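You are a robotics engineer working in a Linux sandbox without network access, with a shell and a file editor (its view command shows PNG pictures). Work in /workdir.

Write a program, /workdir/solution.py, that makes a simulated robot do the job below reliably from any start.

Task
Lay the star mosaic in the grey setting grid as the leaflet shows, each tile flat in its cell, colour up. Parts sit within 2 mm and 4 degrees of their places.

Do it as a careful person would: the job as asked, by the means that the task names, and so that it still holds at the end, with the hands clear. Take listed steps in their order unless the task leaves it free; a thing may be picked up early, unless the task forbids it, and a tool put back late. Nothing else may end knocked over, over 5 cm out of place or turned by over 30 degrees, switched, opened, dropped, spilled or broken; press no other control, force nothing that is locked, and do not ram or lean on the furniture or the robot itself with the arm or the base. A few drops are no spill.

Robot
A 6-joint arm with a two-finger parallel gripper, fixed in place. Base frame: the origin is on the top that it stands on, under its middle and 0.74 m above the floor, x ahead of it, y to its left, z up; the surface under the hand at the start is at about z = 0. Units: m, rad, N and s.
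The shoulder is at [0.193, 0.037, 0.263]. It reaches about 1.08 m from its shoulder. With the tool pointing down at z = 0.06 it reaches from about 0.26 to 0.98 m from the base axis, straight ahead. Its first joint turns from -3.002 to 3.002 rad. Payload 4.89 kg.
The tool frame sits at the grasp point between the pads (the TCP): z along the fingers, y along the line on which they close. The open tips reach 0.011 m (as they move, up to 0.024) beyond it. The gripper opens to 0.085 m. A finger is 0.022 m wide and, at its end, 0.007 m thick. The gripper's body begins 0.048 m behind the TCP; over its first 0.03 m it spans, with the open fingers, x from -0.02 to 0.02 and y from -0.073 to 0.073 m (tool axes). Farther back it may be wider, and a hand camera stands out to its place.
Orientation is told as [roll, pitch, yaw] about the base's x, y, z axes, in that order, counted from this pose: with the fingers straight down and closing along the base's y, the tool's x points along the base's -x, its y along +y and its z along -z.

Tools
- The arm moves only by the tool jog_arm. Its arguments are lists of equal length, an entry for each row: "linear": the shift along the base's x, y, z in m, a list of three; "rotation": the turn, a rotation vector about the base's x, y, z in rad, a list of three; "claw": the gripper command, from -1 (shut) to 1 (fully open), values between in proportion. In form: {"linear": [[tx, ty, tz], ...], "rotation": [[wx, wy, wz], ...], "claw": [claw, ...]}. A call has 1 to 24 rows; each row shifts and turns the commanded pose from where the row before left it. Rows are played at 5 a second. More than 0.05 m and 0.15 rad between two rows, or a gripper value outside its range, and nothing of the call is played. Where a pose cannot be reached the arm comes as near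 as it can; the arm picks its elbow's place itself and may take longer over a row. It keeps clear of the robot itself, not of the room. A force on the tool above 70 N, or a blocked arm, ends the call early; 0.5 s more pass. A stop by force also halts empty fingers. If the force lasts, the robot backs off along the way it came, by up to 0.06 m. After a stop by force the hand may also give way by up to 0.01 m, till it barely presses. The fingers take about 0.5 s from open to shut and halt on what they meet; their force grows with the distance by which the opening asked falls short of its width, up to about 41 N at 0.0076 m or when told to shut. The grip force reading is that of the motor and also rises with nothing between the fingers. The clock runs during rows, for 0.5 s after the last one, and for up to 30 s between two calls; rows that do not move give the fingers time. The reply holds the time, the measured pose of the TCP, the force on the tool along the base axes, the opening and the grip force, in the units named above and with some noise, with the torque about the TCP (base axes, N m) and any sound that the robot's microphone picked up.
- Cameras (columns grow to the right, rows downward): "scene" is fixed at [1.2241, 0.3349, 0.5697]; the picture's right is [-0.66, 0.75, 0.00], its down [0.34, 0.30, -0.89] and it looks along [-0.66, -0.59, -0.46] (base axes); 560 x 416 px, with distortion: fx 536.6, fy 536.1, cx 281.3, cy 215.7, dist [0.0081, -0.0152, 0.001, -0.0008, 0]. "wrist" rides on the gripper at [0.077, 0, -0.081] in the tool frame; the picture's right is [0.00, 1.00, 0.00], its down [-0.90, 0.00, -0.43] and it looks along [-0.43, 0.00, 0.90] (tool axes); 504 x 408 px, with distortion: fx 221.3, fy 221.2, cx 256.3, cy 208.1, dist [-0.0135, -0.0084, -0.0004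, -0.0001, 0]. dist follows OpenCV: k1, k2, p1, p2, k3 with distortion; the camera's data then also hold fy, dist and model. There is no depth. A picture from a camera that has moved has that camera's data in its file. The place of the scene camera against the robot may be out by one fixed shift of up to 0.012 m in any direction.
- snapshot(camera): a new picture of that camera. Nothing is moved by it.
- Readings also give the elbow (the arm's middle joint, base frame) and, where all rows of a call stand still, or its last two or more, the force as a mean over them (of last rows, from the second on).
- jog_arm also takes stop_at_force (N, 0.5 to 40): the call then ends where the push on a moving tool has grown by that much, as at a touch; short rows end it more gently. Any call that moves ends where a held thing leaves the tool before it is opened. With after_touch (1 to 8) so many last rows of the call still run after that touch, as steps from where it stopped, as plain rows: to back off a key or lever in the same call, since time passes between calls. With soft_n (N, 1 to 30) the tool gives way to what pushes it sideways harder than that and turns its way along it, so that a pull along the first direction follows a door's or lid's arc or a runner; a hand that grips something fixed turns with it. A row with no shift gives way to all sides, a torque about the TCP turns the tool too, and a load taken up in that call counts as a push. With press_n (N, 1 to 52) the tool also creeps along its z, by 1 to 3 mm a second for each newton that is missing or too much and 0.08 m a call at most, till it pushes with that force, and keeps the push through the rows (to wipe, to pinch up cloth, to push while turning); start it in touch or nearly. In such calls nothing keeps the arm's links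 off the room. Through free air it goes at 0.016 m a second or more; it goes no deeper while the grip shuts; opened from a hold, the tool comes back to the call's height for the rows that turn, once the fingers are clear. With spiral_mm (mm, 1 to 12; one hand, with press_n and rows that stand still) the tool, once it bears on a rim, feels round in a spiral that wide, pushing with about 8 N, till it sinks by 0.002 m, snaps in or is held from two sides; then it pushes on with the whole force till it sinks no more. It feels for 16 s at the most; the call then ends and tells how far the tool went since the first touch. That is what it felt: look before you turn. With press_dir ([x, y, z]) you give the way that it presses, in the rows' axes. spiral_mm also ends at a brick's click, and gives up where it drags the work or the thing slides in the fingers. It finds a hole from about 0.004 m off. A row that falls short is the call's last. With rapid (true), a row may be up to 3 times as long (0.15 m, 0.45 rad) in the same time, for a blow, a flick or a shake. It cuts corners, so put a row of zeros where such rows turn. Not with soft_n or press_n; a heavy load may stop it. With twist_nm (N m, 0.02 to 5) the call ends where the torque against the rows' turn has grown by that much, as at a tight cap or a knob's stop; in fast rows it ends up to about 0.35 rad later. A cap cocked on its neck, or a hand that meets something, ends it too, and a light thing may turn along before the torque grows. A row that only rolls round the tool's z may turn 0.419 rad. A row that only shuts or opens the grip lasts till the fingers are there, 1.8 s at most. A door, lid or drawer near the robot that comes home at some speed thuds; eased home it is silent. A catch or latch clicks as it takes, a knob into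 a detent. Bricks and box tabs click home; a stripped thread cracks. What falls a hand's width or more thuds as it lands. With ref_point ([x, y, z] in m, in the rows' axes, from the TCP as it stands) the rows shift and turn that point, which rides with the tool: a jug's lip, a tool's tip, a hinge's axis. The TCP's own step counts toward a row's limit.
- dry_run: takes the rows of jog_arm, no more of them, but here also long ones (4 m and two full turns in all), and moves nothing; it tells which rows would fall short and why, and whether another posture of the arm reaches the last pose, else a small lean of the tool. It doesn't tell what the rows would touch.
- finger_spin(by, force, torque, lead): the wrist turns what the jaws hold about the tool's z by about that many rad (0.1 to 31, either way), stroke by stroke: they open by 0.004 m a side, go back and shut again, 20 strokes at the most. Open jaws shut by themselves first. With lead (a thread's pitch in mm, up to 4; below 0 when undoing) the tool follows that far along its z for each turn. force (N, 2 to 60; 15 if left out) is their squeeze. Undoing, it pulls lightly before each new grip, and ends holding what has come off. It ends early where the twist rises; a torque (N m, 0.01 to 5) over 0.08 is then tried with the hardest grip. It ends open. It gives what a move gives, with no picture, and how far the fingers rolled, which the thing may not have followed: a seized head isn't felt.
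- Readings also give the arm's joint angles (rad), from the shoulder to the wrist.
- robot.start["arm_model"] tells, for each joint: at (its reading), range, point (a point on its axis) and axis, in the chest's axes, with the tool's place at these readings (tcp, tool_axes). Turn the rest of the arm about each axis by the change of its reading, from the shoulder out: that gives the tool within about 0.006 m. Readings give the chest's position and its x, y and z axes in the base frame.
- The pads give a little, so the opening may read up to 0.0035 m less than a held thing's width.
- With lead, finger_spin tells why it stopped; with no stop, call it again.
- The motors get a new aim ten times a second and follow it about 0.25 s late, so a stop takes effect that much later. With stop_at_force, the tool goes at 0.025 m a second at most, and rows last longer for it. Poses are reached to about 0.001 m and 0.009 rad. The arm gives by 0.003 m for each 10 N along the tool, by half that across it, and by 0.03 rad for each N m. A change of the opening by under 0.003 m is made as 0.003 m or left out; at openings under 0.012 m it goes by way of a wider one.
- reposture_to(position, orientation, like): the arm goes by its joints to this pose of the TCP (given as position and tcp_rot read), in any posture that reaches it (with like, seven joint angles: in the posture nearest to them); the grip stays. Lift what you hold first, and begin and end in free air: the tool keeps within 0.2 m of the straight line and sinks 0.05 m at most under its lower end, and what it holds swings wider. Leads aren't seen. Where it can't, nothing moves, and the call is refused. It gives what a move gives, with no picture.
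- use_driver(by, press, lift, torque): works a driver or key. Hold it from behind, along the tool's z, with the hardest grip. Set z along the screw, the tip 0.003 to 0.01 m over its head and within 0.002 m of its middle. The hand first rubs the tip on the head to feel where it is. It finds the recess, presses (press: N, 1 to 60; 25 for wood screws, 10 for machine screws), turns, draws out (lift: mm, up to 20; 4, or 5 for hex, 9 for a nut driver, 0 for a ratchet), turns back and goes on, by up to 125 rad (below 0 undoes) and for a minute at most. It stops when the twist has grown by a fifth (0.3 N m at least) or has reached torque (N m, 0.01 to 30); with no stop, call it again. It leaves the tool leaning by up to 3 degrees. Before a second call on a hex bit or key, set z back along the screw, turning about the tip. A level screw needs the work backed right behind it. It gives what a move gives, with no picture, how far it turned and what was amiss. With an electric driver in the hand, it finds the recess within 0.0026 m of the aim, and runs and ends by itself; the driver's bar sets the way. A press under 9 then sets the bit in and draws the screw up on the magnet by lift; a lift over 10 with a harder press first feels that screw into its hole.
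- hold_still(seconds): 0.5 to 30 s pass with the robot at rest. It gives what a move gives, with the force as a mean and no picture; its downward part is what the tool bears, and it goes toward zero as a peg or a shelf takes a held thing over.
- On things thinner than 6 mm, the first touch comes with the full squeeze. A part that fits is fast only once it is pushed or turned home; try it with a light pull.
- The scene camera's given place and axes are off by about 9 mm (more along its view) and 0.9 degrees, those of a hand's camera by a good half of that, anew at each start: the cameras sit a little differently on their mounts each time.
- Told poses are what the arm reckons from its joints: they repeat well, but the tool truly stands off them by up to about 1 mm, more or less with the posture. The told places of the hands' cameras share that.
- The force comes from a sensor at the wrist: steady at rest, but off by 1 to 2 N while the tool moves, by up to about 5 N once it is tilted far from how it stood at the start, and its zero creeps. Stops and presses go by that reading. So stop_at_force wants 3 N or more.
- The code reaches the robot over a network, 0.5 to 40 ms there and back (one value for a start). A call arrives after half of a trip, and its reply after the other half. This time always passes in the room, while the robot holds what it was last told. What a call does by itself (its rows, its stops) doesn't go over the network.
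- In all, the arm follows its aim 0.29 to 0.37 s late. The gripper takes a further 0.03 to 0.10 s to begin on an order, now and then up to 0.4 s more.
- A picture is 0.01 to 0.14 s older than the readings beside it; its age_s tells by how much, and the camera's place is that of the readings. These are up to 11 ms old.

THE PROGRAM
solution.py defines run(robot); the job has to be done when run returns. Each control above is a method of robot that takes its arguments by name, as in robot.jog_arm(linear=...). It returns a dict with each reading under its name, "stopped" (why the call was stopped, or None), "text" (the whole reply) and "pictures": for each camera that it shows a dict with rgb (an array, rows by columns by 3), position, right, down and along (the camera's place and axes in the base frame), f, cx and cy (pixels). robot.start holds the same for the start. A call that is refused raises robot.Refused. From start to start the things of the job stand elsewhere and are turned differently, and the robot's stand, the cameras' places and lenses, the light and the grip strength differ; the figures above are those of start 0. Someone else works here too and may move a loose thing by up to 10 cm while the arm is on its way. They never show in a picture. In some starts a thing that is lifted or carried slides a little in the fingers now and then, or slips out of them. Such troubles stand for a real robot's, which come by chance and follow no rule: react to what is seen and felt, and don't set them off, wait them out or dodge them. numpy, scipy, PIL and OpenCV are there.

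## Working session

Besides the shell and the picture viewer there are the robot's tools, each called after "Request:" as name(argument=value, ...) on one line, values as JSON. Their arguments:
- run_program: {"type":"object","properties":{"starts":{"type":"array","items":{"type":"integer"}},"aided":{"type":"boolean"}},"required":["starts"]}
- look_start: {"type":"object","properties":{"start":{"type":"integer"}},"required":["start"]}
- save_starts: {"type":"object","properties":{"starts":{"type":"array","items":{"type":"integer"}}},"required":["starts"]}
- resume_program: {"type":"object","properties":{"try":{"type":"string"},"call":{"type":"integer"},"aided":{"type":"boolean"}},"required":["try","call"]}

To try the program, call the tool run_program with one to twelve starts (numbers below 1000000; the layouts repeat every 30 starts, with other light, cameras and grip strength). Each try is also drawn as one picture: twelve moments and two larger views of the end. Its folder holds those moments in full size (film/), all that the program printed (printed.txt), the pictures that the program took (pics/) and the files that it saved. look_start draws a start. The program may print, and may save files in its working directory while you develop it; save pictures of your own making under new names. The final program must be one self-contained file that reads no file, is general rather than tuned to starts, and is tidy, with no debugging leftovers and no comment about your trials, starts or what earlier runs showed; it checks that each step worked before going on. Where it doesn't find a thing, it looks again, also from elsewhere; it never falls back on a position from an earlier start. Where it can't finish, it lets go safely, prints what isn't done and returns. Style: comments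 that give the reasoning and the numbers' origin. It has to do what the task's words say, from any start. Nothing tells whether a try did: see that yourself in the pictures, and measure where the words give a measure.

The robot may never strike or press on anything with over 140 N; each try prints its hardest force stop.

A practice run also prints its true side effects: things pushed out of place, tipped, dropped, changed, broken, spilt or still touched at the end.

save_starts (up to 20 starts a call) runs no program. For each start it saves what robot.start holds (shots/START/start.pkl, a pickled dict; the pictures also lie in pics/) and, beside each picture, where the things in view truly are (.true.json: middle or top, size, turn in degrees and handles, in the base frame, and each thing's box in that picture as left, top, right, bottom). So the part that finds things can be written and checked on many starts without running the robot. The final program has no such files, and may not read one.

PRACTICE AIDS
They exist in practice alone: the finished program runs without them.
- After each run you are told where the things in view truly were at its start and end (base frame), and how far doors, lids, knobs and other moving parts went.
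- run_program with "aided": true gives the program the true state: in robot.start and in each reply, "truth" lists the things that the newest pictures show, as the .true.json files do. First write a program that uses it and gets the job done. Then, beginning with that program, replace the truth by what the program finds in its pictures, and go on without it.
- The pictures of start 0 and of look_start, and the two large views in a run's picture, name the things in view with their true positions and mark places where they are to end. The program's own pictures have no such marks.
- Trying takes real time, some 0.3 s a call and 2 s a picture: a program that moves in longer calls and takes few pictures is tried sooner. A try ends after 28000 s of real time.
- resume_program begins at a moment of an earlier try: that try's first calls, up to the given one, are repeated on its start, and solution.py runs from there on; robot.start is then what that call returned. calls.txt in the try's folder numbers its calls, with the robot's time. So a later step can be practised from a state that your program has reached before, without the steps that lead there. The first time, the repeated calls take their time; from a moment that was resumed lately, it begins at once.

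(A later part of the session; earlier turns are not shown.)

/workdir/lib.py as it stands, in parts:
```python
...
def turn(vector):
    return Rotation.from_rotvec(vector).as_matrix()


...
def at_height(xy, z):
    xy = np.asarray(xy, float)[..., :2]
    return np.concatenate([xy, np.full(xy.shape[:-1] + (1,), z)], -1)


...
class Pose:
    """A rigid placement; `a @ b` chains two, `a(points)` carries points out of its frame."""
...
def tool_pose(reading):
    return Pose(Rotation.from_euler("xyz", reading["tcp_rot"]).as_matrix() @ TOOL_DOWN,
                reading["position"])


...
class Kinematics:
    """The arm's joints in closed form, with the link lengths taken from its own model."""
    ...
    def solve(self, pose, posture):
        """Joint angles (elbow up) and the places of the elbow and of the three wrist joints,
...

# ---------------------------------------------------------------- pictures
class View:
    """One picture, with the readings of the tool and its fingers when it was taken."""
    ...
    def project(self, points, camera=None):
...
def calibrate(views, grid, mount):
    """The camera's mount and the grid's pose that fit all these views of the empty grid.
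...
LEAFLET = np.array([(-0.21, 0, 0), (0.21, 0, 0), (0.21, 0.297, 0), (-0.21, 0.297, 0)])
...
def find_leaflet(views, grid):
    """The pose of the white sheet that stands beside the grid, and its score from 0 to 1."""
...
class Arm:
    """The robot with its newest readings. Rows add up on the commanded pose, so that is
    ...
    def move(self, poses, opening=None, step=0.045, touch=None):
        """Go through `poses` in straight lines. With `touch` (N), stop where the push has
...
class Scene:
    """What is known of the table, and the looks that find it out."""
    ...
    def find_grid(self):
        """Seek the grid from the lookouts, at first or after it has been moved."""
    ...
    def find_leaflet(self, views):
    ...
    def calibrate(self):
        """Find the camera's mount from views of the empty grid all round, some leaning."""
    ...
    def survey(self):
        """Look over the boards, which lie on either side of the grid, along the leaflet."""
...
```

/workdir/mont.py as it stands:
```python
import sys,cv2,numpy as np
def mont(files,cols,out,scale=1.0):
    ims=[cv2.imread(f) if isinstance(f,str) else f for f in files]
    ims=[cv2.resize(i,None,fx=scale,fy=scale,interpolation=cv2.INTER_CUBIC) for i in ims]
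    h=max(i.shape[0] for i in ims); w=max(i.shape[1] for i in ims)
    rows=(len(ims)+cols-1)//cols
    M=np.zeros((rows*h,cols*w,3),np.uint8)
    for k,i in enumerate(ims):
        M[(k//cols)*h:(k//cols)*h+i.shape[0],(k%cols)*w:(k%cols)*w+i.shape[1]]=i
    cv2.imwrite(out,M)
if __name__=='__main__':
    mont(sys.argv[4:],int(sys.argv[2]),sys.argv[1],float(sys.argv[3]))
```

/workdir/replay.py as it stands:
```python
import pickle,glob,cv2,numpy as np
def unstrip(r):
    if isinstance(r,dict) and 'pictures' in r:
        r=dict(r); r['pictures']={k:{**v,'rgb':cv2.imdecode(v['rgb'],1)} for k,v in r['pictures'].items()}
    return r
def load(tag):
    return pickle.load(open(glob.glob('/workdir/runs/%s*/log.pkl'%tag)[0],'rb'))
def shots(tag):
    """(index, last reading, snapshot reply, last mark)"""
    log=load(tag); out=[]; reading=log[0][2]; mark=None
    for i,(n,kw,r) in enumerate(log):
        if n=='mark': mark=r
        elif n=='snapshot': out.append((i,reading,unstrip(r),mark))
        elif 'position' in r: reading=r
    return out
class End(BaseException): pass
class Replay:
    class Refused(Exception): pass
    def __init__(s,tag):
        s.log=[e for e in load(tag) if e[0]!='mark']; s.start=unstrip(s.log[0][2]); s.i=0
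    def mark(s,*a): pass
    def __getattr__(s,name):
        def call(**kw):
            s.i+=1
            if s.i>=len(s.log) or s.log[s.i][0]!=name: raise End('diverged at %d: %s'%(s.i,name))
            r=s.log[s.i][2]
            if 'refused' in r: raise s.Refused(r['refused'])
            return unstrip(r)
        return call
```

Request:
run_program(starts=[17,21,22,26])

```text
start 17: the program ran to its end; ended at 78 s after 70 calls; force stops 0; side effects: none; picture: runs/013_start17/film.png
truly, at the start (base frame, m): mosaic setting grid middle [0.352, 0.051, 0.014], turned -135.0 degrees; diamond tile middle [0.269, 0.261, 0.017], turned -43.0 degrees; diamond tile middle [0.298, 0.381, 0.017], turned -48.0 degrees; diamond tile middle [0.179, 0.352, 0.017], turned -44.0 degrees; diamond tile middle [0.208, 0.471, 0.017], turned -46.0 degrees; diamond tile middle [0.344, 0.335, 0.017], turned -43.0 degrees; diamond tile middle [0.224, 0.306, 0.017], turned -48.0 degrees; diamond tile middle [0.073, 0.284, 0.017], turned 79.0 degrees; diamond tile middle [0.102, 0.447, 0.014], turned -110.0 degrees; triangle tile middle [0.106, 0.196, 0.008], turned -135.0 degrees; triangle tile middle [0.15, 0.238, 0.017], turned -48.0 degrees; triangle tile middle [0.158, 0.134, 0.014], turned -115.0 degrees; triangle tile middle [0.052, 0.391, 0.012], turned -146.0 degrees; square tile middle [0.458, -0.172, 0.008], turned -142.0 degrees; square tile middle [0.565, -0.175, 0.017], turned -48.0 degrees; square tile middle [0.517, -0.128, 0.017], turned -44.0 degrees
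truly, at the end (base frame, m): mosaic setting grid middle [0.352, 0.051, 0.014], turned -135.0 degrees; diamond tile middle [0.269, 0.261, 0.017], turned -43.0 degrees; diamond tile middle [0.298, 0.381, 0.017], turned -48.0 degrees; diamond tile middle [0.179, 0.352, 0.017], turned -44.0 degrees; diamond tile middle [0.208, 0.471, 0.017], turned -46.0 degrees; diamond tile middle [0.344, 0.335, 0.017], turned -43.0 degrees; diamond tile middle [0.224, 0.306, 0.017], turned -48.0 degrees; diamond tile middle [0.073, 0.284, 0.017], turned 79.0 degrees; diamond tile middle [0.102, 0.447, 0.014], turned -110.0 degrees; triangle tile middle [0.106, 0.196, 0.008], turned -135.0 degrees; triangle tile middle [0.15, 0.238, 0.017], turned -48.0 degrees; triangle tile middle [0.158, 0.134, 0.014], turned -115.0 degrees; triangle tile middle [0.052, 0.391, 0.012], turned -146.0 degrees; square tile middle [0.458, -0.172, 0.008], turned -142.0 degrees; square tile middle [0.565, -0.175, 0.017], turned -48.0 degrees; square tile middle [0.517, -0.128, 0.017], turned -44.0 degrees
grid [0.353 0.051 0.025] leaflet [0.519 0.251 0.   ] 0.42 5
mount [ 0.003  -0.0048  0.0213 -0.0008 -0.0014  0.0051] [0.3531 0.0522 0.0237] [-0.0036 -0.0058  0.7744]
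[[0.67, 0.93, 0.93, 0.96, 0.94], [0.57, 0.89, 0.82, 0.74], [0.42, 0.41, 0.05, 0.05, 0.17, 0.33, 0.23, 0.03, 0.01, 0.0, 0.29, 0.82, 0.85, 0.53, 0.3, 0.39, 0.06], [0.89, 0.93, 0.82, 0.77], [0.71, 0.93, 0.95, 0.9]]

start 21: the program ran to its end; ended at 40 s after 31 calls; force stops 0; side effects: none; picture: runs/013_start21/film.png
truly, at the start (base frame, m): mosaic setting grid middle [0.506, -0.377, 0.014], turned 176.0 degrees; diamond tile middle [0.712, -0.373, 0.017], turned -179.0 degrees; diamond tile middle [0.716, -0.492, 0.017], turned -121.0 degrees; diamond tile middle [0.916, -0.29, 0.017], turned 116.0 degrees; diamond tile middle [0.886, -0.48, 0.017], turned 179.0 degrees; diamond tile middle [0.763, -0.257, 0.017], turned -172.0 degrees; diamond tile middle [0.758, -0.375, 0.017], turned 177.0 degrees; diamond tile middle [0.822, -0.298, 0.017], turned 170.0 degrees; diamond tile middle [0.685, -0.234, 0.017], turned 164.0 degrees; triangle tile middle [0.931, -0.537, 0.012], turned -172.0 degrees; triangle tile middle [0.937, -0.213, 0.008], turned -42.0 degrees; triangle tile middle [0.945, -0.427, 0.008], turned 174.0 degrees; triangle tile middle [0.857, -0.2, 0.008], turned -4.0 degrees; square tile middle [0.088, -0.284, 0.017], turned 102.0 degrees; square tile middle [0.17, -0.297, 0.017], turned 93.0 degrees; square tile middle [0.278, -0.195, 0.008], turned -60.0 degrees
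truly, at the end (base frame, m): mosaic setting grid middle [0.506, -0.377, 0.014], turned 176.0 degrees; diamond tile middle [0.712, -0.373, 0.017], turned -179.0 degrees; diamond tile middle [0.716, -0.492, 0.017], turned -121.0 degrees; diamond tile middle [0.916, -0.29, 0.017], turned 116.0 degrees; diamond tile middle [0.886, -0.48, 0.017], turned 179.0 degrees; diamond tile middle [0.763, -0.257, 0.017], turned -172.0 degrees; diamond tile middle [0.758, -0.375, 0.017], turned 177.0 degrees; diamond tile middle [0.822, -0.298, 0.017], turned 170.0 degrees; diamond tile middle [0.685, -0.234, 0.017], turned 164.0 degrees; triangle tile middle [0.931, -0.537, 0.012], turned -172.0 degrees; triangle tile middle [0.937, -0.213, 0.008], turned -42.0 degrees; triangle tile middle [0.945, -0.427, 0.008], turned 174.0 degrees; triangle tile middle [0.857, -0.2, 0.008], turned -4.0 degrees; square tile middle [0.088, -0.284, 0.017], turned 102.0 degrees; square tile middle [0.17, -0.297, 0.017], turned 93.0 degrees; square tile middle [0.278, -0.195, 0.008], turned -60.0 degrees
grid [ 0.508 -0.372  0.029] leaflet [ 0.509 -0.537  0.   ] 0.47 3
mount [-0.0014 -0.0028  0.0036 -0.0043 -0.0046  0.0067] [ 0.5063 -0.3767  0.0228] [ 0.0065 -0.0021  1.49  ]
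[[0.83, 0.82, 0.78, 0.73], [0.58, 0.74, 0.71, 0.62], [0.34, 0.35, 0.27, 0.38, 0.3, 0.83, 0.86, 0.85, 0.53], [0.85, 0.82, 0.87, 0.83], [0.72, 0.85, 0.84, 0.8]]

start 22: the program ran to its end; ended at 44 s after 34 calls; force stops 0; side effects: none; picture: runs/013_start22/film.png
truly, at the start (base frame, m): mosaic setting grid middle [0.499, 0.062, 0.014], turned 139.0 degrees; diamond tile middle [0.34, 0.19, 0.017], turned -43.0 degrees; diamond tile middle [0.369, 0.31, 0.017], turned -48.0 degrees; diamond tile middle [0.194, 0.262, 0.017], turned -140.0 degrees; diamond tile middle [0.301, 0.422, 0.017], turned 152.0 degrees; diamond tile middle [0.414, 0.265, 0.017], turned -43.0 degrees; diamond tile middle [0.183, 0.169, 0.017], turned -54.0 degrees; diamond tile middle [0.324, 0.355, 0.017], turned -44.0 degrees; diamond tile middle [0.194, 0.398, 0.014], turned 14.0 degrees; triangle tile middle [0.136, 0.221, 0.017], turned -125.0 degrees; triangle tile middle [0.051, 0.243, 0.008], turned 30.0 degrees; triangle tile middle [0.209, 0.078, 0.008], turned 70.0 degrees; triangle tile middle [0.14, 0.332, 0.015], turned 80.0 degrees; square tile middle [0.71, -0.239, 0.017], turned -66.0 degrees; square tile middle [0.64, -0.26, 0.017], turned -50.0 degrees; square tile middle [0.578, -0.168, 0.017], turned 29.0 degrees
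truly, at the end (base frame, m): mosaic setting grid middle [0.499, 0.062, 0.014], turned 139.0 degrees; diamond tile middle [0.34, 0.19, 0.017], turned -43.0 degrees; diamond tile middle [0.369, 0.31, 0.017], turned -48.0 degrees; diamond tile middle [0.194, 0.262, 0.017], turned -140.0 degrees; diamond tile middle [0.301, 0.422, 0.017], turned 152.0 degrees; diamond tile middle [0.414, 0.265, 0.017], turned -43.0 degrees; diamond tile middle [0.183, 0.169, 0.017], turned -54.0 degrees; diamond tile middle [0.324, 0.355, 0.017], turned -44.0 degrees; diamond tile middle [0.194, 0.398, 0.014], turned 14.0 degrees; triangle tile middle [0.136, 0.221, 0.017], turned -125.0 degrees; triangle tile middle [0.051, 0.243, 0.008], turned 30.0 degrees; triangle tile middle [0.209, 0.078, 0.008], turned 70.0 degrees; triangle tile middle [0.14, 0.332, 0.015], turned 80.0 degrees; square tile middle [0.71, -0.239, 0.017], turned -66.0 degrees; square tile middle [0.64, -0.26, 0.017], turned -50.0 degrees; square tile middle [0.578, -0.168, 0.017], turned 29.0 degrees
grid [0.499 0.069 0.023] leaflet [0.602 0.171 0.   ] 0.43 4
mount [-0.0035 -0.0135  0.0034 -0.0018  0.0006 -0.0039] [0.4996 0.0635 0.0237] [-0.0065  0.0032  0.8495]
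[[0.61, 0.79, 0.74, 0.76, 0.7], [0.68, 0.67, 0.76, 0.64, 0.51], [0.3, 0.27, 0.33, 0.41, 0.38, 0.82, 0.67, 0.26, 0.69, 0.31, 0.76, 0.3, 0.28], [0.69, 0.85, 0.72, 0.62], [0.69, 0.8, 0.75, 0.75]]

start 26: the program ran to its end; ended at 56 s after 34 calls; force stops 0; side effects: none; picture: runs/013_start26/film.png
truly, at the start (base frame, m): mosaic setting grid middle [0.328, -0.102, 0.014], turned -83.0 degrees; diamond tile middle [0.375, 0.094, 0.017], turned -88.0 degrees; diamond tile middle [0.451, 0.344, 0.008], turned -95.0 degrees; diamond tile middle [0.375, 0.222, 0.017], turned -89.0 degrees; diamond tile middle [0.48, 0.286, 0.017], turned -91.0 degrees; diamond tile middle [0.492, 0.16, 0.017], turned 102.0 degrees; diamond tile middle [0.375, 0.158, 0.017], turned -93.0 degrees; diamond tile middle [0.368, 0.312, 0.017], turned -160.0 degrees; triangle tile middle [0.29, 0.088, 0.017], turned 133.0 degrees; triangle tile middle [0.286, 0.219, 0.017], turned 5.0 degrees; square tile middle [0.274, -0.5, 0.017], turned -88.0 degrees; square tile middle [0.274, -0.433, 0.017], turned -93.0 degrees; square tile middle [0.381, -0.497, 0.017], turned -30.0 degrees; square tile middle [0.205, -0.367, 0.013], turned -108.0 degrees; border tile middle [0.511, -0.534, 0.017], turned -48.0 degrees; border tile middle [0.424, -0.43, 0.017], turned -93.0 degrees
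truly, at the end (base frame, m): mosaic setting grid middle [0.328, -0.102, 0.014], turned -83.0 degrees; diamond tile middle [0.375, 0.094, 0.017], turned -88.0 degrees; diamond tile middle [0.451, 0.344, 0.008], turned -95.0 degrees; diamond tile middle [0.375, 0.222, 0.017], turned -89.0 degrees; diamond tile middle [0.48, 0.286, 0.017], turned -91.0 degrees; diamond tile middle [0.492, 0.16, 0.017], turned 102.0 degrees; diamond tile middle [0.375, 0.158, 0.017], turned -93.0 degrees; diamond tile middle [0.215, 0.212, 0.014], turned -64.0 degrees; diamond tile middle [0.368, 0.312, 0.017], turned -160.0 degrees; triangle tile middle [0.197, 0.126, 0.008], turned 37.0 degrees; triangle tile middle [0.29, 0.088, 0.017], turned 133.0 degrees; triangle tile middle [0.286, 0.219, 0.017], turned 5.0 degrees; triangle tile middle [0.219, 0.317, 0.015], turned 111.0 degrees; square tile middle [0.274, -0.5, 0.017], turned -88.0 degrees; square tile middle [0.274, -0.433, 0.017], turned -93.0 degrees; square tile middle [0.381, -0.497, 0.017], turned -30.0 degrees
grid [ 0.324 -0.095  0.032] leaflet [ 0.539 -0.097  0.   ] 0.43 3
mount [ 0.0077 -0.0112  0.0006 -0.0026  0.0036  0.0104] [ 0.3281 -0.1018  0.0238] [-0.0035  0.0018  0.1222]
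[[0.78, 0.94, 0.76, 0.84], [0.78, 0.72, 0.77, 0.78], [0.79, 0.82, 0.86, 0.83, 0.31, 0.08, 0.05], [0.84, 0.9, 0.9, 0.5], [0.43, 0.83, 0.84, 0.81]]
```

```bash
cd /workdir && cat > t_survey.py <<'E'
import sys
from replay import *
from mont import mont
src=open('lib.py').read(); exec(src)
ims=[]
for tag in sys.argv[1:]:
    robot=Replay(tag); arm = Arm(robot); scene = Scene(arm); start = robot.start
    views = [View(start["pictures"]["scene"], start), View(start["pictures"]["wrist"], start, arm.mount)]
    arm.move([Pose(arm.pose.R, at_height(arm.pose.p, 0.38))]); views.append(scene.find_grid()); scene.find_leaflet(views); scene.calibrate(); scene.survey()
    print([(n[:3],r['text'][:60] if 'fall' in r['text'] else '') for n,kw,r in robot.log if n=='dry_run' and 'fall' in r['text']][:3],sum(n=='dry_run' and 'fall' in r['text'] for n,kw,r in robot.log))
    for V in scene.surveys:
        im=cv2.resize(np.uint8(np.clip(V.rgb[...,::-1],0,255)),None,fx=2,fy=2)
        cv2.polylines(im,[np.int32(V.project(scene.leaflet(LEAFLET))*2)],True,(255,255,0),1)
        for t in scene.tiles:
            px=V.project(t.pose(t.kind.corners))*2+.5; col=(0,255,0) if t.trust>.5 else (255,0,255)
            cv2.polylines(im,[np.int32(px*8)],True,col,1,cv2.LINE_AA,3); cv2.putText(im,'%s%.2f'%(t.kind.name[0],t.trust),tuple(np.int32(px.max(0))),0,.45,col)
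        ims.append(im[:680])
mont(ims,2,'v/a.png',.8)
E
python3 t_survey.py 013_start17 013_start22
```

```text
[('dry', 'would fall short: row 11, 12 (row 11: the arm would meet the'), ('dry', 'would fall short: row 11, 12 (row 11: the arm would meet the'), ('dry', 'would fall short: row 11, 12 (row 11: the arm would meet the')] 28
[] 0
```

View /workdir/v/a.png

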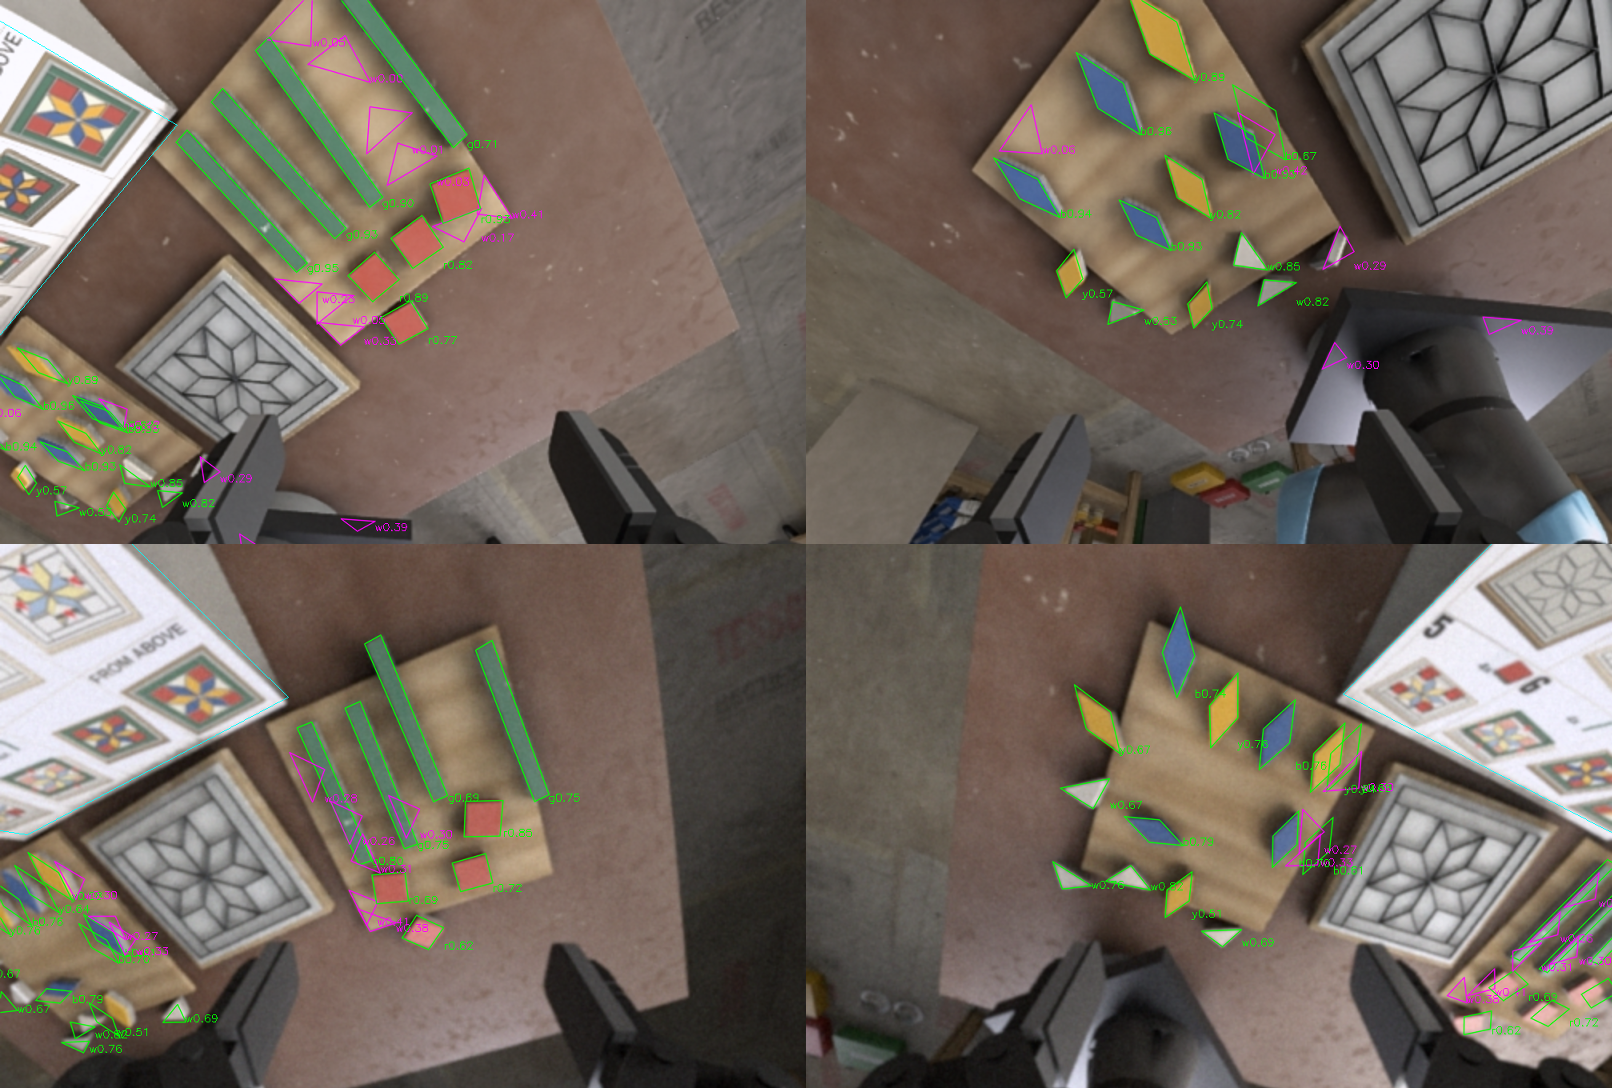

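```bash
cd /workdir && cat > t_dry.py <<'E'
import sys
from replay import *
exec(open('lib.py').read())
for tag in sys.argv[1:]:
    log=load(tag); K=Kinematics(log[0][2]); rd=log[0][2]; last=None
    for n,kw,r in log:
        if n=='mark': continue
        if 'position' in r: rd=r
        if n=='dry_run' and 'fall' in r['text']:
            import re
            k=int(re.search(r'row (\d+)',r['text']).group(1)); P=tool_pose(rd)
            for l,w in list(zip(kw['linear'],kw['rotation']))[:k]: P=Pose(turn(w)@P.R,P.p+l)
            s=K.solve(P,np.sign(rd['joint angles'][5])); key='%s %s tilt %.0f'%(np.round(P.p,2),s and np.round(s[0],1),np.degrees(P.tilt))
            if key!=last: print(k,len(kw['linear']),key,r['text'].split(': ',2)[2][:48])
            last=key
E
python3 t_dry.py 013_start17 013_start26
```

```text
11 12 [0.22 0.27 0.36] [ 0.6 -0.5  2.2  1.7  1.6 -2. ] tilt 0 the arm would meet the robot's body; short by 0.
11 12 [0.22 0.26 0.36] [ 0.6 -0.5  2.2  1.6  1.6 -1.3] tilt 0 the arm would meet the robot's body; short by 0.
11 12 [0.21 0.28 0.36] [ 0.7 -0.5  2.1  1.7  1.6  2.3] tilt 0 the arm would meet the robot's body; short by 0.
11 12 [0.2  0.26 0.36] [ 0.6 -0.6  2.2  1.6  1.6 -0.6] tilt 0 the arm would meet the robot's body; short by 0.
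11 12 [0.2  0.28 0.36] [ 0.7 -0.5  2.2  1.6  1.6  1.6] tilt 0 the arm would meet the robot's body; short by 0.
11 12 [0.21 0.26 0.36] [ 0.6 -0.5  2.2  1.6  1.6  0.2] tilt 0 the arm would meet the robot's body; short by 0.
11 12 [0.2  0.27 0.36] [ 0.6 -0.5  2.2  1.6  1.6  0.9] tilt 0 the arm would meet the robot's body; short by 0.
```

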